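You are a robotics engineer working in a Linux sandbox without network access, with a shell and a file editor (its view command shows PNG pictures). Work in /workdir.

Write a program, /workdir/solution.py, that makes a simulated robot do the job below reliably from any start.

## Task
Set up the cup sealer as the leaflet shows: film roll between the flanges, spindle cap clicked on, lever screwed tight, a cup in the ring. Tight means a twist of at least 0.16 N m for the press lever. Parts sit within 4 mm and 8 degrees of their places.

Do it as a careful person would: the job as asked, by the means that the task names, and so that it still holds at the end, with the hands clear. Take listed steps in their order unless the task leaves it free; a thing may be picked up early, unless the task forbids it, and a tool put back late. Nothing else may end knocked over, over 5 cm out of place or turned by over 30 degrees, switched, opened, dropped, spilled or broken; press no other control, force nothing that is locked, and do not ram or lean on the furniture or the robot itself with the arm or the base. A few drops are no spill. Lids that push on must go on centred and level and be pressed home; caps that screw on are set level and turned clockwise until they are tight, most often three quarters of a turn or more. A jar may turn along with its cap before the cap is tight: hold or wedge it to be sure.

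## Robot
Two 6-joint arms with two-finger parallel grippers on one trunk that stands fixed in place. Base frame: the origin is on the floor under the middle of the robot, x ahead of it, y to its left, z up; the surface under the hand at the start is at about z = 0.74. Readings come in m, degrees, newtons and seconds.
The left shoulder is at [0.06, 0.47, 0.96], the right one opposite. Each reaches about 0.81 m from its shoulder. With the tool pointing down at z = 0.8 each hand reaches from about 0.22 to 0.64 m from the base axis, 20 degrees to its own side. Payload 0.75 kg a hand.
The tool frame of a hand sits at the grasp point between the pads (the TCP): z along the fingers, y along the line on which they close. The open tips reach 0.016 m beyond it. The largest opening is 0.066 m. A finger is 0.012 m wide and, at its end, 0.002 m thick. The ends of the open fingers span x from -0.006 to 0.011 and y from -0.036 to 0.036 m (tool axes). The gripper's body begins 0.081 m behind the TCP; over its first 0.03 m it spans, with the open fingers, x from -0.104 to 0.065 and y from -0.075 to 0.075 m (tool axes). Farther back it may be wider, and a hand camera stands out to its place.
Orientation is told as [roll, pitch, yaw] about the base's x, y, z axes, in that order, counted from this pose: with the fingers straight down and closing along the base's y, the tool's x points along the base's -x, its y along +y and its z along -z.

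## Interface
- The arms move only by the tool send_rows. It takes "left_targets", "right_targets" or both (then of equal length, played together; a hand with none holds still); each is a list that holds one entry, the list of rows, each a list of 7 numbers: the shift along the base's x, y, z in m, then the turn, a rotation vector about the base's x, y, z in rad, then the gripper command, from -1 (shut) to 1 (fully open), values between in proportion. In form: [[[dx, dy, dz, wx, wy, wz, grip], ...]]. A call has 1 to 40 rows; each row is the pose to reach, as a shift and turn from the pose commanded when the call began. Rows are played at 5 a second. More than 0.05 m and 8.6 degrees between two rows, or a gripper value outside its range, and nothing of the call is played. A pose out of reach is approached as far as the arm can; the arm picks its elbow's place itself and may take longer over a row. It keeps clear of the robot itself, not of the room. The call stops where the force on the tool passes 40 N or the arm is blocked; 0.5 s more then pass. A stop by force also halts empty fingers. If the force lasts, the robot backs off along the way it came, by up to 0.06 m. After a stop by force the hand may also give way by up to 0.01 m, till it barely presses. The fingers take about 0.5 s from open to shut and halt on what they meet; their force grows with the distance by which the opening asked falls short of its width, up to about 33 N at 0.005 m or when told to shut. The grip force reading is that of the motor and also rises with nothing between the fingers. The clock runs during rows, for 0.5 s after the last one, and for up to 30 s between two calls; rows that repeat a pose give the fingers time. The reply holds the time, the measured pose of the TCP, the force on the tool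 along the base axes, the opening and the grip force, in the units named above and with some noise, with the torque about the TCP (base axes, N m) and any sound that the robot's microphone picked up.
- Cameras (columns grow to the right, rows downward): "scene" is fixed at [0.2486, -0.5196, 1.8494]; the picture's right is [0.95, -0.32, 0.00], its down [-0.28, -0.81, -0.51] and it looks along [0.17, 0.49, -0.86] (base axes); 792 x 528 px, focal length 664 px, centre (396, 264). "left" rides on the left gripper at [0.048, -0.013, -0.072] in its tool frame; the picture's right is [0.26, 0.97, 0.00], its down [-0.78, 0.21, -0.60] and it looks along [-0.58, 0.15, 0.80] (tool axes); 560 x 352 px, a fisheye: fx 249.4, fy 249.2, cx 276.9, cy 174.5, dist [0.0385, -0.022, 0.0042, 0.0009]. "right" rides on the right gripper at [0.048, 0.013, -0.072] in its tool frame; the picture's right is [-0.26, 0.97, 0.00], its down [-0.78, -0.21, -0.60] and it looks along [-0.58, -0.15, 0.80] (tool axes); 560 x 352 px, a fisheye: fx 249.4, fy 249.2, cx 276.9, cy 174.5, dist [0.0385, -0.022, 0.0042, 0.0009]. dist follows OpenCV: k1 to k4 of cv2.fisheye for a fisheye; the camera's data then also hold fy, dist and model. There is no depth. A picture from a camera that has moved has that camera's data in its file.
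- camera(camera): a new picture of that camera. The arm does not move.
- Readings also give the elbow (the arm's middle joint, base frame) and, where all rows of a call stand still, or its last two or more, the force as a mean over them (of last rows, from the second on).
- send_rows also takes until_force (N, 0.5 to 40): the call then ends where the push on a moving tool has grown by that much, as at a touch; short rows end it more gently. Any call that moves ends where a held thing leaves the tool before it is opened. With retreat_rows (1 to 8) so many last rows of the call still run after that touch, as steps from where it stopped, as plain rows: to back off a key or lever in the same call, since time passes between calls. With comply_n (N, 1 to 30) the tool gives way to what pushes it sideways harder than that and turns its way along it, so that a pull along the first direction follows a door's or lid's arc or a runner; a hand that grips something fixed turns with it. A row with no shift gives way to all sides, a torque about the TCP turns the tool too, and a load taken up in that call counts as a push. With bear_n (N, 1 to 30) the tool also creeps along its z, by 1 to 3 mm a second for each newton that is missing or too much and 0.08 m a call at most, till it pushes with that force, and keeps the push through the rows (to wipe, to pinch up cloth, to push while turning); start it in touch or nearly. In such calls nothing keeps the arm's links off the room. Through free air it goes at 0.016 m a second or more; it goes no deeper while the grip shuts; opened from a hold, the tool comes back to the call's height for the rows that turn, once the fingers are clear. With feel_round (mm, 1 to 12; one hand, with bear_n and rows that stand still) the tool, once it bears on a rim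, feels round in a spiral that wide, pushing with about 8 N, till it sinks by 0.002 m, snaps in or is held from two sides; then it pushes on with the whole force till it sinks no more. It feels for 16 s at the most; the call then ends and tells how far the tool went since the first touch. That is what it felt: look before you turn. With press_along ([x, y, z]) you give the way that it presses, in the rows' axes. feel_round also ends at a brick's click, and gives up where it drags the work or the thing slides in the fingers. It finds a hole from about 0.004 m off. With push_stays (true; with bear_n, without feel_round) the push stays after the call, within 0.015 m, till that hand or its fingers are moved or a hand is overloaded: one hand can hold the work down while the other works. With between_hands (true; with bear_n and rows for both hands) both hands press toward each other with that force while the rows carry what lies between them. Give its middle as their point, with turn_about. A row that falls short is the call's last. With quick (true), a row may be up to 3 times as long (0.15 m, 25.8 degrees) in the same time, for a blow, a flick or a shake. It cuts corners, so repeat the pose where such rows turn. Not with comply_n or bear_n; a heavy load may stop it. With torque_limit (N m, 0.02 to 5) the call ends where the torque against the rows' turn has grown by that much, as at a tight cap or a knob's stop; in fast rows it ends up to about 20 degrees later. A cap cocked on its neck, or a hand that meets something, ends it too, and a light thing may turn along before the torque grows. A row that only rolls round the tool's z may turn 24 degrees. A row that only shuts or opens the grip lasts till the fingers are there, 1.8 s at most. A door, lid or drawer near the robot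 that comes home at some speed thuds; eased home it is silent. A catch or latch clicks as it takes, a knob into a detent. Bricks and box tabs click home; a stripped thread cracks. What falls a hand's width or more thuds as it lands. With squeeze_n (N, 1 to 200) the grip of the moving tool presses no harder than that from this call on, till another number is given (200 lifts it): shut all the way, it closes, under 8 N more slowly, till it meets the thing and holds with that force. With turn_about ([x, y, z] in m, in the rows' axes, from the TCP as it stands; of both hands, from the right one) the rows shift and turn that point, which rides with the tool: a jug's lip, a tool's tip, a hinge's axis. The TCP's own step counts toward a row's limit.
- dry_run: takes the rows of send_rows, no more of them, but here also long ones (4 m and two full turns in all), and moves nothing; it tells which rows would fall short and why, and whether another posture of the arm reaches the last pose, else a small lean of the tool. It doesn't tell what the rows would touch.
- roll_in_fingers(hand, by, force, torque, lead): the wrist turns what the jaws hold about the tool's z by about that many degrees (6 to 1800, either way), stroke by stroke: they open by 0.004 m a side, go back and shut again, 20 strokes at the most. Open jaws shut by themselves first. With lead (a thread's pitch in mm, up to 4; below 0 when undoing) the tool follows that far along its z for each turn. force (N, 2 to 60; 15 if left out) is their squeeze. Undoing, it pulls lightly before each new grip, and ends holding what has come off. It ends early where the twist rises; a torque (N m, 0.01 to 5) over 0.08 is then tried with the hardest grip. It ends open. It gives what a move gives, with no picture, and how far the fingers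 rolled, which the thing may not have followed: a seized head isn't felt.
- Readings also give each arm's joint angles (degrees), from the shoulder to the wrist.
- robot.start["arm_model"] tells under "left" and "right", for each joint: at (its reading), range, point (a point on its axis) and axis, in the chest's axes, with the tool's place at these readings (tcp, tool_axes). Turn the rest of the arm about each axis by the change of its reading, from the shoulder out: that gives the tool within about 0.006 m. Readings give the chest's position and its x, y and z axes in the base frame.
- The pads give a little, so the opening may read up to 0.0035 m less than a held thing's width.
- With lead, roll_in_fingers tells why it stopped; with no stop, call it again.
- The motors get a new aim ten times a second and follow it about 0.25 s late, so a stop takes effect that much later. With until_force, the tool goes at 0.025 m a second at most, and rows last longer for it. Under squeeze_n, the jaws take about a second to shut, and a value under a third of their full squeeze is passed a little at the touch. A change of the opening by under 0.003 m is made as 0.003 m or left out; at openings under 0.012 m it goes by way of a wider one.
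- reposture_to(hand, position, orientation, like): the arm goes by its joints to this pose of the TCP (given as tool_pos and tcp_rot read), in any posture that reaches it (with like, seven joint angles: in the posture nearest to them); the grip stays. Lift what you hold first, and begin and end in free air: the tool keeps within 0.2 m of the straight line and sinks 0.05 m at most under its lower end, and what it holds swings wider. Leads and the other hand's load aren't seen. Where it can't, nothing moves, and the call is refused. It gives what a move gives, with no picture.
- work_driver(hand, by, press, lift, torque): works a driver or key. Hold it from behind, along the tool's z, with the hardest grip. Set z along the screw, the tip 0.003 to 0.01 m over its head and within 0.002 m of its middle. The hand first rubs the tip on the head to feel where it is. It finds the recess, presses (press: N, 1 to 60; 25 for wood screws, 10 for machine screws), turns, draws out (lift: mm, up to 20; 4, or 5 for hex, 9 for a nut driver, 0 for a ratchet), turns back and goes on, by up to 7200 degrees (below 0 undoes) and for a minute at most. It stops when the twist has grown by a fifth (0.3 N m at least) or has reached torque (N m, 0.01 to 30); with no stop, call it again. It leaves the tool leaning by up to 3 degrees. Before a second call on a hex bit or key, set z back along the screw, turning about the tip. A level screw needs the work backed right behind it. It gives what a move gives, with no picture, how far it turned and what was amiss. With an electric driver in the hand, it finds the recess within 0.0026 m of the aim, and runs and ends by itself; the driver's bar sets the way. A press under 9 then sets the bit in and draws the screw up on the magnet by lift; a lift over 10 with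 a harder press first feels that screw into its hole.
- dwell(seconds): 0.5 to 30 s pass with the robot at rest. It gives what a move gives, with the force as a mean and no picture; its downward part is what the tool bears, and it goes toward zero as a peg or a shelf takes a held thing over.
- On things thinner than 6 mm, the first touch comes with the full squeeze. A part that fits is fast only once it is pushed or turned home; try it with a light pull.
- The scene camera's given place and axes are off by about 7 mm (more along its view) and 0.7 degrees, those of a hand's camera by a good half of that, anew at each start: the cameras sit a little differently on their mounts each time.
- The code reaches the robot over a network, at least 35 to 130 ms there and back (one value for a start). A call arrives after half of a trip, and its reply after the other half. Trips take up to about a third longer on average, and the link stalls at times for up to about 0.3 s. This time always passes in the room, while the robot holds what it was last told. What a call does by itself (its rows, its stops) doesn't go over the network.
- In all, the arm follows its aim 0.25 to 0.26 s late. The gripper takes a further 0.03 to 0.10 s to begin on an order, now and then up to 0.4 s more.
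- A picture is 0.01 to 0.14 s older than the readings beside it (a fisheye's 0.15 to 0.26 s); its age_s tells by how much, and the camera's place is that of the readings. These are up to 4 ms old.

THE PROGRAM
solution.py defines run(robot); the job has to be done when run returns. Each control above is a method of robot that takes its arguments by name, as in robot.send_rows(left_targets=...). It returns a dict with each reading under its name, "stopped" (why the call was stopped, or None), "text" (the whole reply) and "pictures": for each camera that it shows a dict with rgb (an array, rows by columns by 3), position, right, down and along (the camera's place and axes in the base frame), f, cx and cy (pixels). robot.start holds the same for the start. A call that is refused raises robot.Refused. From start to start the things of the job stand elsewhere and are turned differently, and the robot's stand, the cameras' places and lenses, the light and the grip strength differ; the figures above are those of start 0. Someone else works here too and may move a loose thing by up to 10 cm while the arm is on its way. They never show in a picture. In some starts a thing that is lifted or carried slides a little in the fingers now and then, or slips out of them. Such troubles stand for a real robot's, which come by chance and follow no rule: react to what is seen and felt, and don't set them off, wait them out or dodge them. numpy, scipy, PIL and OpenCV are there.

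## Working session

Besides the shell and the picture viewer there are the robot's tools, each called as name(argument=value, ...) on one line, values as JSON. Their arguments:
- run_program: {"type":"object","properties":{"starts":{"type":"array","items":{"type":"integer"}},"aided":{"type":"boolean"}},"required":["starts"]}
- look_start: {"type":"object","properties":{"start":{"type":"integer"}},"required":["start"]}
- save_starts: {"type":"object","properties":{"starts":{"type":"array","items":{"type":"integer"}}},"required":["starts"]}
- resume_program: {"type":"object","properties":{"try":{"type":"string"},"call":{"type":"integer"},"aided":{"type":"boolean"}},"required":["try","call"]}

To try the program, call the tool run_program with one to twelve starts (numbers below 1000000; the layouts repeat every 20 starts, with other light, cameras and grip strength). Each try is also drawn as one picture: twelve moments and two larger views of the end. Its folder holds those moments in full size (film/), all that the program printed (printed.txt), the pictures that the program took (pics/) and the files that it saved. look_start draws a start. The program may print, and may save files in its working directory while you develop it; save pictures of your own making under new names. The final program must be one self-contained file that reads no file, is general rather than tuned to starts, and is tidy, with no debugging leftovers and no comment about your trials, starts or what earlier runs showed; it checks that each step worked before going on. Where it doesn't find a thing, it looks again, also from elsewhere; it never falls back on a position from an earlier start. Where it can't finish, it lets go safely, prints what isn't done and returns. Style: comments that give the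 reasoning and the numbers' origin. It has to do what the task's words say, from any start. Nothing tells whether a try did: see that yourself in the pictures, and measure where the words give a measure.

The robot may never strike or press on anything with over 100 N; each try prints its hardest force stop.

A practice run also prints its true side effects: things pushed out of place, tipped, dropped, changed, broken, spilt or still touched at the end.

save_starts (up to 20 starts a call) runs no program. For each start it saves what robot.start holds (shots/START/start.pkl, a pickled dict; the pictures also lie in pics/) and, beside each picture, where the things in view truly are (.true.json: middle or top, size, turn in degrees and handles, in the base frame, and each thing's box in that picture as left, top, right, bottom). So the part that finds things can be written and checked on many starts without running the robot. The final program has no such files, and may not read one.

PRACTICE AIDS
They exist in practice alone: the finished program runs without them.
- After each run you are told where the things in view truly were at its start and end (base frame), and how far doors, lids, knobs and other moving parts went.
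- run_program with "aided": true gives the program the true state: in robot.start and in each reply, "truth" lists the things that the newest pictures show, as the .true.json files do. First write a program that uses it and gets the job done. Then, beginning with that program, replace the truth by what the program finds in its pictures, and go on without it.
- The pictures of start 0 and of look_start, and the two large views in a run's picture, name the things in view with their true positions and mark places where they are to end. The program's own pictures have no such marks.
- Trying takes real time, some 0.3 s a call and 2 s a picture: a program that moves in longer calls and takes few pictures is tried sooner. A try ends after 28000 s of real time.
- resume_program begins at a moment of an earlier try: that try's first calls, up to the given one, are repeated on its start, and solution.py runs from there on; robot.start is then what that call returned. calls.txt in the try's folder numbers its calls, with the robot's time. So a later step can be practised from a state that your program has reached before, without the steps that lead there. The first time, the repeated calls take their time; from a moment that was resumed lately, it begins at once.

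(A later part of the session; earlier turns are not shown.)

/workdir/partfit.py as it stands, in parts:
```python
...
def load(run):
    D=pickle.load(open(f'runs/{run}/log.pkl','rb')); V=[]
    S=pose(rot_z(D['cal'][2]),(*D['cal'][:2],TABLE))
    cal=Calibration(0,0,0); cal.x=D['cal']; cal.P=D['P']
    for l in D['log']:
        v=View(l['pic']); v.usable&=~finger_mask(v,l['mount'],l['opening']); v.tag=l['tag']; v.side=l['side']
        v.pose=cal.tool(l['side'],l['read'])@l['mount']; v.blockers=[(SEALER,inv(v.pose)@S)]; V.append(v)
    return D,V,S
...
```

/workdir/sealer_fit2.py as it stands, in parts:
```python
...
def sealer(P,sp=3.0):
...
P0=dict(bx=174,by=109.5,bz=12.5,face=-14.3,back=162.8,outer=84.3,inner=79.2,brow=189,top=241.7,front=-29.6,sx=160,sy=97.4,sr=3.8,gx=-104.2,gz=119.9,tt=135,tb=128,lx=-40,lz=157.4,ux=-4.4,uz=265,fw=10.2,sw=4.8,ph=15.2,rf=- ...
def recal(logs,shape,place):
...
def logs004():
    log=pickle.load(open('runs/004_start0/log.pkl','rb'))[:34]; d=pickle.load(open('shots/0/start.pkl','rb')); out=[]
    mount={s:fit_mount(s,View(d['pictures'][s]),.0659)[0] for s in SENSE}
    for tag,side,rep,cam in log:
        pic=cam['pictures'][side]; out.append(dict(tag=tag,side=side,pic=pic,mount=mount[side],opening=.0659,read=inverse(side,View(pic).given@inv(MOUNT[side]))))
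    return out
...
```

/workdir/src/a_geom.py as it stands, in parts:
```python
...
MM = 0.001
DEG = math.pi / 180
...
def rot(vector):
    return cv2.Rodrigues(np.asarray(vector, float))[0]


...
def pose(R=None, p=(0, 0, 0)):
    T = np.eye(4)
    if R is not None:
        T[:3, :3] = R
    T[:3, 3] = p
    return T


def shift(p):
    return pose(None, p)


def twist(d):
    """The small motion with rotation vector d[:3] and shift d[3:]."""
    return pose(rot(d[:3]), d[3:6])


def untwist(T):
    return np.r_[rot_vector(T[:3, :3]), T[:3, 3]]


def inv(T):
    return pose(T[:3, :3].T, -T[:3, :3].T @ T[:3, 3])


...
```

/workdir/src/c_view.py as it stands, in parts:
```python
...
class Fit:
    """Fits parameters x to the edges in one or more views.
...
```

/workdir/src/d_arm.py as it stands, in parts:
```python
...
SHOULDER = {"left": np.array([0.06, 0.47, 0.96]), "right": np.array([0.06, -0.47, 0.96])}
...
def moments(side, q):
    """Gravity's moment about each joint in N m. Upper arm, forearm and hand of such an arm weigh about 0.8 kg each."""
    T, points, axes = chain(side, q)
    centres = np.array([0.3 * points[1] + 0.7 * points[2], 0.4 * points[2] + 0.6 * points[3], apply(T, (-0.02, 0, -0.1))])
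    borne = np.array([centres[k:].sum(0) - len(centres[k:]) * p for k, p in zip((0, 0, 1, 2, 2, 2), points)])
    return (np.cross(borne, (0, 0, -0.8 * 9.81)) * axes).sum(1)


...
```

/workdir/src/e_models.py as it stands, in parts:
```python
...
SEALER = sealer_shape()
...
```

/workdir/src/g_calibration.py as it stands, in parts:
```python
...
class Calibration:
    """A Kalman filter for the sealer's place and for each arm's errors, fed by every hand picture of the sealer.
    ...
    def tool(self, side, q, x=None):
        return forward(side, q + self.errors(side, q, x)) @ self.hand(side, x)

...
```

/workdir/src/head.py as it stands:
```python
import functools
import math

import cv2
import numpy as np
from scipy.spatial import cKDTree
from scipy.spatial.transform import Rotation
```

```bash
cd /workdir && cat > t.py <<'E'
from sealer_fit2 import *
from scipy.optimize import least_squares
D=pickle.load(open('runs/007_start8/log.pkl','rb')); L4=logs004()
for name,logs,place in (('8',D['log'],(.485,0,0)),('0',L4,(.433,.1,0))):
    cal,V=recal(logs,sealer(P0),place)
    obs=[]
    for l,v in zip(logs,V):
        if v.fit and v.fit.support>100:
            f=Fit([(v,SEALER,lambda z:twist(z*[.1,.1,.1,.1,.1,.1])@v.fit.pose)],np.zeros(6),(2,2))
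            H=f.information/.01*4; C=np.linalg.inv(H)+np.diag([.05*DEG]*3+[.25*MM]*3)**2
            obs.append((l,twist(f.x*.1)@v.fit.pose,np.linalg.cholesky(np.linalg.inv(C)).T))
    sd0=np.r_[.02,.02,.03,Calibration.ARM_DOUBT,Calibration.ARM_DOUBT]
    for label,ex in (('plain',(0,0,0,0)),('scale',(1,0,0,0)),('scale+base',(1,1,0,0)),('scale+basetilt',(1,0,1,0)),('scale+play',(1,0,0,1)),('all',(1,1,1,1))):
        sd=np.r_[sd0,.02*ex[0]+1e-9,[.004*ex[1]+1e-9]*6,[.01*ex[2]+1e-9]*4,[.005*ex[3]+1e-9]*12]
        def res(z):
            x=z*sd; x[:3]+=place; r=[z]
            for l,M,W in obs:
                k=int(l['side']=='right'); sh=SHOULDER[l['side']]
                B=shift(sh+x[40+3*k:43+3*k])@pose(rot(np.r_[x[46+2*k:48+2*k],0]))@shift(-sh)
                q=l['read']+x[50+6*k:56+6*k]*np.tanh(moments(l['side'],l['read'])/.05)
                E=inv(B@cal.tool(l['side'],q,x[:39])@l['mount'])@cal.sealer(x); M2=M.copy(); M2[:3,3]*=1+x[39]
                r.append(W@untwist(M2@inv(E)))
            return np.concatenate(r)
        o=least_squares(res,np.zeros(len(sd))); x=o.x*sd
        print(name,label,len(obs),'cost %.0f prior %.0f'%(2*o.cost,o.x@o.x),'scale %.4f'%x[39],'sealer',(x[:3]+place).round(4),'base',(x[40:46]/MM).round(1),'off',(x[3:6]/DEG).round(2),(x[21:24]/DEG).round(2),(x[50:]/DEG).round(2) if ex[3] else '')
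E
python3 t.py
```

```text
rms [0.105 0.115 0.102] [0.66 0.61 0.33] off [-0.84 -0.21  0.1   3.76 -2.01 -0.24] [-0.71 -0.59  0.56  0.89 -0.86  0.35] [ 0.4887 -0.004  -0.0072]
8 plain 24 cost 536 prior 25 scale 0.0000 sealer [ 0.4882 -0.0055 -0.0089] base [ 0. -0. -0.  0. -0. -0.] off [-0.71 -0.29  0.  ] [-0.76 -1.22  0.81] 
8 scale 24 cost 534 prior 26 scale -0.0011 sealer [ 0.4881 -0.0054 -0.0088] base [ 0. -0.  0. -0. -0.  0.] off [-0.69 -0.26 -0.07] [-0.73 -1.16  0.74] 
8 scale+base 24 cost 419 prior 13 scale 0.0024 sealer [ 0.4895 -0.0029 -0.0072] base [ 0.4  4.  -1.5 -0.6 -3.9  1.2] off [-0.64 -0.1  -0.16] [-0.39  0.17 -0.27] 
8 scale+basetilt 24 cost 460 prior 28 scale -0.0001 sealer [ 0.489  -0.0051 -0.0071] base [-0.  0.  0.  0.  0. -0.] off [-0.79 -0.3  -0.09] [-0.81 -1.41  0.82] 
8 scale+play 24 cost 518 prior 29 scale -0.0008 sealer [ 0.4879 -0.0057 -0.0091] base [ 0.  0. -0. -0.  0. -0.] off [-0.68 -0.21 -0.08] [-0.75 -1.05  0.62] [-0.   -0.05 -0.02  0.09  0.02  0.03 -0.   -0.25  0.14  0.14  0.14 -0.03]
8 all 24 cost 383 prior 14 scale 0.0025 sealer [ 0.4896 -0.003  -0.0064] base [ 0.4  3.3 -1.7 -0.6 -3.1  1.2] off [-0.72 -0.29 -0.09] [-0.49 -0.43 -0.05] [-0.   -0.06 -0.02  0.04 -0.03  0.04  0.   -0.1  -0.01 -0.05  0.09 -0.02]
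rms [0.114 0.099 0.093] [0.6  0.58 0.32] off [-0.36  0.09  0.04  0.49  0.53 -0.67] [-0.26 -0.21  0.11  1.38  0.3  -2.58] [0.4333 0.1013 0.0009]
0 plain 27 cost 620 prior 19 scale 0.0000 sealer [0.4331 0.1011 0.0011] base [-0. -0. -0.  0. -0. -0.] off [-0.34  0.02  0.01] [-0.29 -0.4   0.27] 
0 scale 27 cost 590 prior 17 scale 0.0025 sealer [0.4331 0.1012 0.0012] base [ 0.  0. -0. -0.  0.  0.] off [-0.35 -0.    0.27] [-0.3  -0.45  0.48] 
0 scale+base 27 cost 510 prior 12 scale 0.0022 sealer [0.4325 0.1006 0.001 ] base [-0.1  1.3 -1.1  0.1 -1.3 -1.2] off [-0.16  0.04  0.08] [-0.19 -0.45  0.34] 
0 scale+basetilt 27 cost 385 prior 12 scale 0.0025 sealer [0.4334 0.1011 0.0018] base [-0. -0.  0.  0.  0.  0.] off [-0.4  -0.14  0.22] [-0.26 -0.92 -0.06] 
0 scale+play 27 cost 574 prior 16 scale 0.0026 sealer [0.4331 0.1012 0.0013] base [-0.  0. -0.  0. -0. -0.] off [-0.33  0.01  0.21] [-0.31 -0.33  0.48] [ 0.   -0.    0.05  0.01  0.04 -0.13 -0.   -0.11  0.08  0.02 -0.12 -0.03]
0 all 27 cost 321 prior 8 scale 0.0021 sealer [0.4329 0.1006 0.0014] base [ 0.1  1.  -1.3 -0.1 -1.  -0.9] off [-0.22 -0.11  0.08] [-0.19 -0.71 -0.11] [ 0.   -0.02  0.02 -0.04  0.   -0.1  -0.   -0.16 -0.02  0.01 -0.03 -0.05]
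```

```bash
cd /workdir && ls && cat build.sh && wc -l src/* && cat src/a_geom.py src/b_shape.py
```

```text
__pycache__
ba0.py
build.sh
dev.py
finger_fit.py
kin.py
modelfit.py
mont.py
partfit.py
pics
runs
sealer_fit.py
sealer_fit2.py
shots
solution.py
src
start0
t.py
tmp
#!/bin/bash
# build.sh [extra files]: solution.py = modules + extras
cd /workdir; cat src/head.py src/[a-z]_*.py "$@" > solution.py; python3 -m py_compile solution.py
  103 src/a_geom.py
  150 src/b_shape.py
   86 src/base0.py
  259 src/c_view.py
   83 src/d_arm.py
   96 src/e_models.py
   23 src/exp1.py
   62 src/exp2.py
   33 src/exp3.py
   31 src/exp4.py
   62 src/exp5.py
   76 src/f_room.py
   73 src/g_calibration.py
  217 src/h_hand.py
    8 src/head.py
   33 src/i_scene.py
 1395 total
# ---------------------------------------------------------------- geometry

EX, EY, EZ = np.eye(3)
DOWN = np.diag([-1.0, 1.0, -1.0])  # tool axes at roll = pitch = yaw = 0
MM = 0.001
DEG = math.pi / 180


def unit(v):
    v = np.asarray(v, float)
    return v / max(np.linalg.norm(v), 1e-12)


def norm(v):
    return float(np.linalg.norm(v))


def wrap(angle):
    return (angle + math.pi) % (2 * math.pi) - math.pi


def rot(vector):
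    return cv2.Rodrigues(np.asarray(vector, float))[0]


def rot_vector(R):
    return Rotation.from_matrix(R).as_rotvec()


def rot_x(a):
    c, s = math.cos(a), math.sin(a)
    return np.array([[1, 0, 0], [0, c, -s], [0, s, c]])


def rot_y(a):
    c, s = math.cos(a), math.sin(a)
    return np.array([[c, 0, s], [0, 1, 0], [-s, 0, c]])


def rot_z(a):
    c, s = math.cos(a), math.sin(a)
    return np.array([[c, -s, 0], [s, c, 0], [0, 0, 1]])


def pose(R=None, p=(0, 0, 0)):
    T = np.eye(4)
    if R is not None:
        T[:3, :3] = R
    T[:3, 3] = p
    return T


def shift(p):
    return pose(None, p)


def twist(d):
    """The small motion with rotation vector d[:3] and shift d[3:]."""
    return pose(rot(d[:3]), d[3:6])


def untwist(T):
    return np.r_[rot_vector(T[:3, :3]), T[:3, 3]]


def inv(T):
    return pose(T[:3, :3].T, -T[:3, :3].T @ T[:3, 3])


def apply(T, points):
    return np.asarray(points, float) @ T[:3, :3].T + T[:3, 3]


def frame(z, y, p=(0, 0, 0)):
    """The pose at p with this z axis and a y axis as near to y as can be."""
    z = unit(z)
    y = unit(y - z * np.dot(z, y))
    return pose(np.c_[np.cross(y, z), y, z], p)


def turned(T, vector, centre):
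    """T turned by a rotation vector about a point."""
    R = rot(vector)
    return pose(R, centre - R @ centre) @ T


def swing(a, b):
    """The shortest rotation vector that takes direction a to direction b."""
    c = np.cross(a, b)
    return unit(c) * math.atan2(norm(c), np.dot(a, b))


def between(A, B, share):
    w = rot_vector(B[:3, :3] @ A[:3, :3].T)
    return pose(rot(w * share) @ A[:3, :3], A[:3, 3] + (B[:3, 3] - A[:3, 3]) * share)


def apart(A, B):
    """Distance and angle between two poses."""
    cos = (np.sum(A[:3, :3] * B[:3, :3]) - 1) / 2
    return norm(A[:3, 3] - B[:3, 3]), math.acos(min(1.0, max(-1.0, cos)))


# ---------------------------------------------------------------- edge models

class Shape:
    """A rigid thing as its edges and as the solids that hide them. Built in mm, kept in m."""

    def __init__(self, spacing=3.0):
        self.spacing = spacing
        self.tags = []
        self.points, self.tangents = np.zeros((0, 3)), np.zeros((0, 3))
        self.lengths, self.owners = np.zeros(0), np.zeros(0, int)
        self.cones, self.solids = [], []

    def _tag(self, tag):
        if tag not in self.tags:
            self.tags.append(tag)
        return self.tags.index(tag)

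    def _count(self, length):
        return max(2, int(round(length / self.spacing)))

    def _add(self, points, tangents, length, tag):
        n = len(points)
        self.points = np.r_[self.points, points * MM]
        self.tangents = np.r_[self.tangents, tangents]
        self.lengths = np.r_[self.lengths, np.full(n, length * MM / n)]
        self.owners = np.r_[self.owners, np.full(n, self._tag(tag))]

    def line(self, *corners, tag=""):
        for a, b in zip(np.array(corners[:-1], float), np.array(corners[1:], float)):
            n = self._count(norm(b - a))
            along = (np.arange(n)[:, None] + 0.5) / n
            self._add(a + (b - a) * along, np.tile(unit(b - a), (n, 1)), norm(b - a), tag)
        return self

    def circle(self, centre, radius, axis=2, tag=""):
        n = max(8, self._count(2 * math.pi * radius))
        a = np.arange(n)[:, None] * 2 * math.pi / n
        u, v = np.eye(3)[(axis + 1) % 3], np.eye(3)[(axis + 2) % 3]
        self._add(np.array(centre) + radius * (np.cos(a) * u + np.sin(a) * v),
                  np.cos(a) * v - np.sin(a) * u, 2 * math.pi * radius, tag)
        return self

    def box(self, xs, ys, zs, tag="", edges=True, bore=None):
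        """A box; bore = (x, y, radius) is a hole through it along z."""
        if edges:
            for z in zs:
                self.line(*[(xs[i], ys[j], z) for i, j in ((0, 0), (0, 1), (1, 1), (1, 0), (0, 0))], tag=tag)
            for x in xs:
                for y in ys:
                    self.line((x, y, zs[0]), (x, y, zs[1]), tag=tag)
        ends = np.sort(np.array([xs, ys, zs], float), axis=1) * MM
        self.solids.append((ends[:, 0], ends[:, 1], 2, None, None if bore is None else np.array(bore) * MM))
        return self

    def tube(self, ends, radius, bore=0.0, at=(0, 0), axis=2, tag="", rims=(0, 1), solid=True):
        """A cylinder, or with two radii a cone, along an axis; at gives the other two coordinates."""
        radii = np.broadcast_to(np.array(radius, float), 2)
        centres = np.array([np.insert(np.array(at, float), axis, e) for e in ends])
        for i in rims:
            self.circle(centres[i], radii[i], axis, tag)
            if bore:
                self.circle(centres[i], bore, axis, tag)
        self.cones.append((centres * MM, radii * MM, self._count(abs(ends[1] - ends[0])), self._tag(tag)))
        if solid:
            reach = (1 - np.eye(3)[axis]) * radii.max()
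            self.solids.append(((centres.min(0) - reach) * MM, (centres.max(0) + reach) * MM, axis,
                                np.r_[at, radii.min()] * MM, np.r_[at, bore] * MM if bore else None))
        return self

    def edges(self, eye):
        """Edge points, tangents, lengths and tags, with the outlines of round parts as seen from eye."""
        parts = [(self.points, self.tangents, self.lengths, self.owners)]
        for centres, radii, n, tag in self.cones:
            length = norm(centres[1] - centres[0])
            axis = (centres[1] - centres[0]) / length
            height = (eye - centres[0]) @ axis
            out = eye - centres[0] - height * axis
            cos = (radii[0] + (radii[1] - radii[0]) * height / length) / max(norm(out), 1e-9)
            if abs(cos) < 0.97:
                out = unit(out)
                along = (np.arange(n)[:, None] + 0.5) / n
                for side in (-1, 1):
                    radial = cos * out + side * math.sqrt(1 - cos * cos) * np.cross(axis, out)
                    a, b = centres + radii[:, None] * radial
                    parts.append((a + (b - a) * along, np.tile(unit(b - a), (n, 1)),
                                  np.full(n, length / n), np.full(n, tag)))
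        return [np.concatenate(c) for c in zip(*parts)]

    def hides(self, eye, points, margin=-0.4 * MM):
        """Which points have a solid between them and the eye. The solids grow by margin."""
        d = points - eye
        d[np.abs(d) < 1e-9] = 1e-9
        hidden = np.zeros(len(points), bool)
        for low, high, axis, outer, bore in self.solids:
            a, b = (low - margin - eye) / d, (high + margin - eye) / d
            enter = np.maximum(np.minimum(a, b).max(1), 0)
            leave = np.minimum(np.maximum(a, b).min(1), 1)
            k = np.flatnonzero((enter < leave) & ~hidden)
            if not len(k):
                continue
            enter, leave = enter[k], leave[k]
            plane = [i for i in range(3) if i != axis]
            if outer is not None:
                a, b = _through_circle(eye[plane] - outer[:2], d[k][:, plane], outer[2] + margin)
                enter, leave = np.maximum(enter, a), np.minimum(leave, b)
            hit = enter < leave
            if bore is not None:
                a, b = _through_circle(eye[plane] - bore[:2], d[k][:, plane], bore[2] - margin)
                hit &= (enter < a) | (leave > b)
            hidden[k] = hit
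        return hidden

    def distance(self, points):
        """The distance of points from the solids; below zero inside them."""
        nearest = np.full(len(points), 9.0)
        for low, high, axis, outer, bore in self.solids:
            out = np.maximum(low - points, points - high)
            plane = [i for i in range(3) if i != axis]
            if outer is not None:
                out[:, plane[0]] = np.linalg.norm(points[:, plane] - outer[:2], axis=1) - outer[2]
                out[:, plane[1]] = -9.0
            if bore is not None:
                out[:, plane[0]] = np.maximum(out[:, plane[0]],
                                              bore[2] - np.linalg.norm(points[:, plane] - bore[:2], axis=1))
            nearest = np.minimum(nearest, np.linalg.norm(np.maximum(out, 0), axis=1) + np.minimum(out.max(1), 0))
        return nearest

    def bounds(self):
        return np.min([s[0] for s in self.solids], axis=0), np.max([s[1] for s in self.solids], axis=0)

    def balls(self):
        """Balls (x, y, z, radius) that stand for the shape while it is carried."""
        balls = [np.c_[self.points, np.zeros(len(self.points))][::max(1, len(self.points) // 40)]]
        for centres, radii, _, _ in self.cones:
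            count = int(norm(centres[1] - centres[0]) / max(radii.min(), 15 * MM))
            if count > 1:
                balls.append(np.linspace(*np.c_[centres, radii], count + 2)[1:-1])
        return np.concatenate(balls)


def _through_circle(origin, d, radius):
    """Where rays enter and leave a circle about zero; an empty span for those that miss it."""
    a, b = (d * d).sum(1), d @ origin
    disc = b * b - a * (origin @ origin - radius * radius)
    root = np.sqrt(np.maximum(disc, 0))
    return np.where(disc > 0, (-b - root) / a, 9.0), np.where(disc > 0, (-b + root) / a, -9.0)
```

```bash
cd /workdir && cat src/c_view.py src/d_arm.py
```

```text
# ---------------------------------------------------------------- pictures and edge fitting

class View:
    """One picture with its lens. Poses handed to it lead from a thing's frame to the camera's."""

    def __init__(self, picture):
        self.rgb = np.asarray(picture["rgb"])[:, :, :3]
        self.height, self.width = self.rgb.shape[:2]
        self.focal = np.array([picture["f"], picture.get("fy", picture["f"])], float)
        self.centre = np.array([picture["cx"], picture["cy"]], float)
        self.dist = np.array(picture["dist"], float) if picture.get("model") == "fisheye" else None
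        self.given = frame(picture["along"], np.array(picture["down"], float), picture["position"])
        self.pose = self.given
        self.blockers = []  # (shape, its pose in the camera's frame) of things that are in the way
        self.usable = np.zeros((self.height, self.width), bool)
        self.usable[3:-3, 3:-3] = True
        if self.dist is not None:
            rows, columns = np.indices(self.usable.shape)
            # The fisheye's image circle ends about 280 px from its centre.
            self.usable &= np.hypot(columns - self.centre[0], rows - self.centre[1]) < 272
        self._gradients = self._maps = None

    def project(self, points):
        if self.dist is None:
            return self.centre + self.focal * points[..., :2] / np.maximum(points[..., 2:], 1e-3)
        r = np.maximum(np.hypot(points[..., 0], points[..., 1]), 1e-9)
        return self.centre + self.focal * points[..., :2] * (self._bend(np.arctan2(r, points[..., 2])) / r)[..., None]

    def _bend(self, angle):
        k, a = self.dist, angle * angle
        return angle * (1 + a * (k[0] + a * (k[1] + a * (k[2] + a * k[3]))))

    def rays(self, pixels):
        d = (np.asarray(pixels, float) - self.centre) / self.focal
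        r = np.maximum(np.linalg.norm(d, axis=-1, keepdims=True), 1e-9)
        if self.dist is None:
            angle = np.arctan(r)
        else:
            angle = r.copy()
            for _ in range(5):
                angle += r - self._bend(angle)
        return np.concatenate([d / r * np.sin(angle), np.cos(angle)], axis=-1)

    def lookup(self, image, pixels):
        """Nearest pixel values; outside the picture those of its border."""
        u = np.clip(np.rint(pixels[..., 0]), 0, self.width - 1).astype(int)
        v = np.clip(np.rint(pixels[..., 1]), 0, self.height - 1).astype(int)
        return image[v, u]

    @property
    def gradients(self):
        """x and y gradients of brightness and two colour differences, and the local brightness."""
        if self._gradients is None:
            r, g, b = cv2.split(self.rgb.astype(np.float32))
            light = cv2.GaussianBlur(0.3 * r + 0.5 * g + 0.2 * b, (0, 0), 0.6)
            colour = cv2.GaussianBlur(cv2.merge([r - g, 0.5 * (r + g) - b]), (0, 0), 0.9)
            planes = np.dstack([light, colour])
            self._gradients = (cv2.Scharr(planes, cv2.CV_32F, 1, 0) / 32, cv2.Scharr(planes, cv2.CV_32F, 0, 1) / 32,
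                               cv2.GaussianBlur(light, (0, 0), 1.5))
        return self._gradients

    def edge_maps(self, blur):
        """For each of 8 edge directions, how near every pixel is to such an edge (0 to 1)."""
        if self._maps is None:
            gx, gy, light = self.gradients
            self._maps = {0: []}
            for a in np.arange(8) * math.pi / 8:
                c, s = math.cos(a), math.sin(a)
                across = np.linalg.norm(c * gx + s * gy, axis=2)
                along = np.linalg.norm(c * gy - s * gx, axis=2)
                self._maps[0].append(edge_strength(across - 1.5 * along, light).astype(np.float32) * self.usable)
        if blur not in self._maps:
            disc = cv2.getStructuringElement(cv2.MORPH_ELLIPSE, (2 * blur + 1, 2 * blur + 1))
            spread = [cv2.dilate(cv2.GaussianBlur(m, (0, 0), 0.8), disc) for m in self._maps[0]]
            # Less what is usual round about, or print and clutter would bear out any shape.
            self._maps[blur] = np.array([cv2.GaussianBlur(m, (0, 0), 0.6 * blur) - 0.8 * cv2.blur(m, (41, 41))
                                         for m in spread]) * self.usable
        return self._maps[blur]

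    def outline(self, shape, M, skip=()):
        return Outline(self, shape, M, skip)


def edge_strength(gradient, light):
    """Gradients as 0 to 1: relative to the brightness, above the grain, and saturating so that glints don't rule."""
    g = np.maximum(gradient - 0.7, 0) / (light + 25)
    return g / (g + 0.025)


class Outline:
    """The edge points of a shape that a view should show."""

    def __init__(self, view, shape, M, skip=()):
        self.view, self.shape = view, shape
        eye = inv(M)[:3, 3]
        points, tangents, lengths, owners = shape.edges(eye)
        seen = apply(M, points)
        pixels = view.project(seen)
        k = np.flatnonzero((seen[:, 2] > 0.01) & view.lookup(view.usable, pixels)
                           & ~np.isin(owners, [i for i, tag in enumerate(shape.tags) if tag in skip]))
        k = k[~shape.hides(eye, points[k])]
        for other, N in view.blockers:
            if other is not shape:
                back = inv(N)
                k = k[~other.hides(back[:3, 3], apply(back, seen[k]), 1.5 * MM)]
        step = view.project(apply(M, points[k] + tangents[k] * MM)) - pixels[k]
        scale = np.maximum(np.linalg.norm(step, axis=1), 1e-6)
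        self.index, self.points, self.pixels, self.owners = k, points[k], pixels[k], owners[k]
        self.normals = np.c_[-step[:, 1], step[:, 0]] / scale[:, None]
        # Each point counts for the length of edge that it stands for, up to 4 px.
        self.weights = np.minimum(scale * lengths[k] / MM / 4, 1.0)

    def search(self, reach):
        """Find the candidate edges up to reach px to either side of each point."""
        gx, gy, light = self.view.gradients
        offsets = np.arange(-reach - 1, reach + 2, dtype=np.float32)
        n = self.normals[:, None, :]
        t = np.stack([n[..., 1], -n[..., 0]], axis=-1)
        line = self.pixels[:, None, :] + offsets[None, :, None] * n

        def sample(image, at):
            return cv2.remap(image, at.astype(np.float32), None, cv2.INTER_LINEAR, borderMode=cv2.BORDER_REPLICATE)

        x, y = (sum(sample(g, line + d * t) for d in (-1.5, 0, 1.5)) / 3 for g in (gx, gy))
        across = np.linalg.norm(x * n[..., :1] + y * n[..., 1:], axis=2)
        along = np.linalg.norm(x * t[..., :1] + y * t[..., 1:], axis=2)
        before, here, after = across[:, :-2], across[:, 1:-1], across[:, 2:]
        peak = (here >= before) & (here > after) & self.view.lookup(self.view.usable, line[:, 1:-1])
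        self.offsets = offsets[1:-1] + np.where(peak, 0.5 * (after - before) / np.maximum(2 * here - before - after, 1e-6), 0)
        self.strengths = peak * edge_strength(here - 1.2 * along[:, 1:-1], sample(light, line)[:, 1:-1])
        # Two model edges under 2.5 px apart melt into one in the picture, which then lies on neither.
        i, j = cKDTree(self.pixels).query_pairs(4.0, output_type="ndarray").T
        gap = np.abs(((self.pixels[i] - self.pixels[j]) * self.normals[i]).sum(1))
        melt = (gap > 0.7) & (gap < 2.5) & (np.abs((self.normals[i] * self.normals[j]).sum(1)) > 0.95)
        self.trust = np.ones(len(self.pixels))
        self.trust[np.r_[i[melt], j[melt]]] = 0.25

    def moved(self, M):
        return ((self.view.project(apply(M, self.points)) - self.pixels) * self.normals).sum(1)

    def match(self, moved, sigma):
        """Each point's distance to the edge that probably is its own, and how sure that is."""
        gaps = self.offsets - moved[:, None]
        odds = self.strengths * np.exp(-0.5 * (gaps / sigma) ** 2)
        total = odds.sum(1)
        return (odds * gaps).sum(1) / (total + 1e-9), total / (total + 0.15)


class Fit:
    """Fits parameters x to the edges in one or more views.

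    Each term is (view, shape, place), where place(x) is the shape's pose in that camera's frame.
    x is scaled so that its prior is a unit normal about zero."""

    def __init__(self, terms, x, reaches=(8, 5, 3, 2), skip=()):
        self.x = x = np.array(x, float)
        self.information = np.eye(len(x))
        for reach in reaches:
            found = []
            for view, shape, place in terms:
                M = place(x)
                outline = view.outline(shape, M, skip)
                if len(outline.points) < 4:
                    continue
                outline.search(reach + 1)
                back = inv(M)
                chain = np.array([_small_twist(back @ place(x + 1e-3 * e)) for e in np.eye(len(x))]).T / 1e-3
                slopes = np.array([outline.moved(M @ twist(1e-5 * e)) for e in np.eye(6)]).T / 1e-5
                found.append((outline, place, slopes @ chain))
            for sigma in np.maximum(np.array([0.6, 0.5, 0.4]) * reach, 0.8):
                self.information, pull = np.eye(len(x)), -x
                for outline, place, J in found:
                    gap, sure = outline.match(outline.moved(place(x)), sigma)
                    # Neighbouring points err alike, so one counts as 1.5 px although it's measured to 0.3 px.
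                    w = outline.weights * outline.trust * sure / (1.5 ** 2 + 0.3 * sigma ** 2)
                    self.information = self.information + J.T @ (J * w[:, None])
                    pull = pull + J.T @ (w * gap)
                x += np.linalg.solve(self.information, pull)
        self.found = [(o, o.match(o.moved(place(x)), 1.0)[1]) for o, place, _ in found]
        self.size = sum(o.weights.sum() for o, _ in self.found)
        self.support = sum((o.weights * sure).sum() for o, sure in self.found)
        self.share = self.support / max(self.size, 1e-9)

    def share_of(self, *tags):
        """The share of these edges that was found, and how much of them was in sight."""
        size = support = 0.0
        for o, sure in self.found:
            w = o.weights * np.isin(o.owners, [i for i, tag in enumerate(o.shape.tags) if tag in tags])
            size, support = size + w.sum(), support + (w * sure).sum()
        return support / max(size, 1e-9), size


def _small_twist(T):
    return np.array([T[2, 1], T[0, 2], T[1, 0], *T[:3, 3]])


def edge_scores(view, shape, M, moves, blur, count=160, skip=()):
    """How well the picture's edges bear out the shape at pose M after each of the moves (poses in the camera's frame).

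    The visible edges are worked out once, so the moves must leave the aspect much the same."""
    o = view.outline(shape, M, skip)
    if o.weights.sum() < 3:
        return np.zeros(len(moves))
    total = np.cumsum(o.weights)
    k = np.searchsorted(total, (np.arange(count) + 0.5) * total[-1] / count)
    bins = np.rint(np.arctan2(o.normals[k, 1], o.normals[k, 0]) * 8 / math.pi).astype(int) % 8
    points, maps, out = apply(M, o.points[k]).astype(np.float32), view.edge_maps(blur), []
    for chunk in np.array_split(np.asarray(moves, np.float32), len(moves) // 1000 + 1):
        pixels = view.project(points @ chunk[:, :3, :3].transpose(0, 2, 1) + chunk[:, None, :3, 3])
        u = np.clip(np.rint(pixels[..., 0]), 0, view.width - 1).astype(int)
        v = np.clip(np.rint(pixels[..., 1]), 0, view.height - 1).astype(int)
        out.append(maps[bins, v, u].mean(1))
    return np.concatenate(out)


def grid(*axes):
    return np.stack(np.meshgrid(*axes, indexing="ij"), axis=-1).reshape(-1, len(axes))


def twists(vectors):
    moves = np.tile(np.eye(4), (len(vectors), 1, 1))
    moves[:, :3, :3] = Rotation.from_rotvec(vectors[:, :3]).as_matrix()
    moves[:, :3, 3] = vectors[:, 3:]
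    return moves


def shifts(vectors):
    return twists(np.c_[np.zeros((len(vectors), 3)), vectors])


def track(view, shape, before, spread, after=np.eye(4), skip=()):
    """Fit a shape that is expected at before @ twist(spread @ z) @ after, z being a unit normal.

    Where the doubt spans more than a few pixels, likely poses are first drawn by lot and scored."""

    def place(z):
        return before @ twist(spread @ z) @ after

    size = spread.shape[1]
    starts = np.zeros((1, size))
    outline = view.outline(shape, place(starts[0]), skip)
    slopes = np.array([outline.moved(place(0.01 * e)) for e in np.eye(size)]) / 0.01
    squares, ways = np.linalg.eigh((slopes * outline.weights) @ slopes.T / (outline.weights.sum() + 1e-9))
    pixels = np.sqrt(np.maximum(squares, 1e-9))
    if pixels.max() > 2.5:
        lots = np.random.default_rng(0)
        Z = lots.normal(size=(4000, size)) * 1.4
        for blur in (4, 2, 1):
            moves = before @ twists(Z @ spread.T) @ inv(before)
            scores = edge_scores(view, shape, place(starts[0]), moves, blur, skip=skip) - 0.002 * (Z * Z).sum(1)
            best = Z[np.argsort(-scores)[:40]]
            Z = np.repeat(best, 30, axis=0) + (lots.normal(size=(1200, size)) * np.minimum(0.5, 0.5 * blur / pixels)) @ ways.T
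        for z in best:
            if len(starts) < 4 and np.linalg.norm((starts[1:] - z) @ ways * pixels, axis=1).min(initial=9) > 2:
                starts = np.r_[starts, [z]]
    fit = max((Fit([(view, shape, place)], z, (4, 3, 2, 2), skip) for z in starts),
              key=lambda f: f.share - 0.003 * f.x @ f.x)
    fit.pose = place(fit.x)
    return fit
# ---------------------------------------------------------------- arm kinematics

# Link lengths and joint ranges as robot.start["arm_model"] gives them.
SHOULDER = {"left": np.array([0.06, 0.47, 0.96]), "right": np.array([0.06, -0.47, 0.96])}
SENSE = {"left": -1.0, "right": 1.0}  # the left arm's three rolling joints count the other way
UPPER_ARM, FOREARM, HAND = np.array([0.0595, 0.0, 0.3]), 0.3, 0.1998
RANGES = np.array([[-175, 175], [-104, 70], [2, 178], [-175, 175], [-105, 126], [-175, 175]]) * DEG
# The hand cameras on their nominal mounts, in the tool frame.
MOUNT = {side: frame((-0.577, -0.152 * s, 0.8024), np.array([-0.7756, -0.2052 * s, -0.597]),
                     (0.0483, 0.0127 * s, -0.0724)) for side, s in SENSE.items()}


def chain(side, q):
    """The tool pose, and a point on and the direction of each joint's axis."""
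    s = SENSE[side]
    R1 = rot_z(s * q[0])
    elbow = SHOULDER[side] + R1 @ rot_y(q[1]) @ UPPER_ARM
    R3 = R1 @ rot_y(q[1] + q[2])
    wrist = elbow + FOREARM * R3[:, 2]
    R4 = R3 @ rot_z(s * q[3])
    R6 = R4 @ rot_y(q[4]) @ rot_z(s * q[5])
    return (pose(R6, wrist + HAND * R6[:, 2]),
            np.array([SHOULDER[side], SHOULDER[side], elbow, wrist, wrist, wrist]),
            np.array([s * EZ, R1[:, 1], R1[:, 1], s * R3[:, 2], R4[:, 1], s * R6[:, 2]]))


def forward(side, q):
    return chain(side, q)[0]


def inverse(side, T):
    """The joint angles for a tool pose, elbow up and wrist bent forward; None if it is out of reach."""
    s = SENSE[side]
    w = T[:3, 3] - HAND * T[:3, 2] - SHOULDER[side]
    upper, lean = norm(UPPER_ARM), math.atan2(UPPER_ARM[0], UPPER_ARM[2])
    cos = (w @ w - upper ** 2 - FOREARM ** 2) / (2 * upper * FOREARM)
    if abs(cos) > 1:
        return None
    bend, waist = math.acos(cos), math.atan2(w[1], w[0])
    shoulder = (math.atan2(math.hypot(w[0], w[1]), w[2]) - lean
                - math.atan2(FOREARM * math.sin(bend), upper + FOREARM * cos))
    M = (rot_z(waist) @ rot_y(shoulder + bend + lean)).T @ T[:3, :3]
    return np.array([s * waist, shoulder, bend + lean, s * math.atan2(M[1, 2], M[0, 2]),
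                     math.acos(min(1.0, max(-1.0, M[2, 2]))), s * math.atan2(M[2, 1], -M[2, 0])])


def forward_many(side, Q):
    """Tool poses and elbows for many postures."""
    s = SENSE[side]
    upper = Rotation.from_euler("ZY", np.c_[s * Q[:, 0], Q[:, 1]])
    fore = upper * Rotation.from_euler("Y", Q[:, 2:3])
    T = np.tile(np.eye(4), (len(Q), 1, 1))
    T[:, :3, :3] = (fore * Rotation.from_euler("ZYZ", Q[:, 3:] * (s, 1, s))).as_matrix()
    elbows = SHOULDER[side] + upper.apply(UPPER_ARM)
    T[:, :3, 3] = elbows + fore.apply((0, 0, FOREARM)) + HAND * T[:, :3, 2]
    return T, elbows


def jacobian(side, q, point):
    """The tool's turn and the shift of a point that rides on it, for each joint's turn."""
    _, points, axes = chain(side, q)
    return np.c_[axes, np.cross(axes, point - points)].T


def moments(side, q):
    """Gravity's moment about each joint in N m. Upper arm, forearm and hand of such an arm weigh about 0.8 kg each."""
    T, points, axes = chain(side, q)
    centres = np.array([0.3 * points[1] + 0.7 * points[2], 0.4 * points[2] + 0.6 * points[3], apply(T, (-0.02, 0, -0.1))])
    borne = np.array([centres[k:].sum(0) - len(centres[k:]) * p for k, p in zip((0, 0, 1, 2, 2, 2), points)])
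    return (np.cross(borne, (0, 0, -0.8 * 9.81)) * axes).sum(1)


# The postures in use: inside the ranges by more than the readings err, the elbow never quite straight and
# the wrist never straight, as there the robot's choice of joints for a pose can't be foreseen.
LOWEST = np.array([-100, -95, 24, -165, 16, -168]) * DEG
HIGHEST = np.array([100, 66, 168, 165, 120, 168]) * DEG


def slack(Q):
    """How far postures are inside those bounds."""
    return np.minimum(Q - LOWEST, HIGHEST - Q).min(-1)
```

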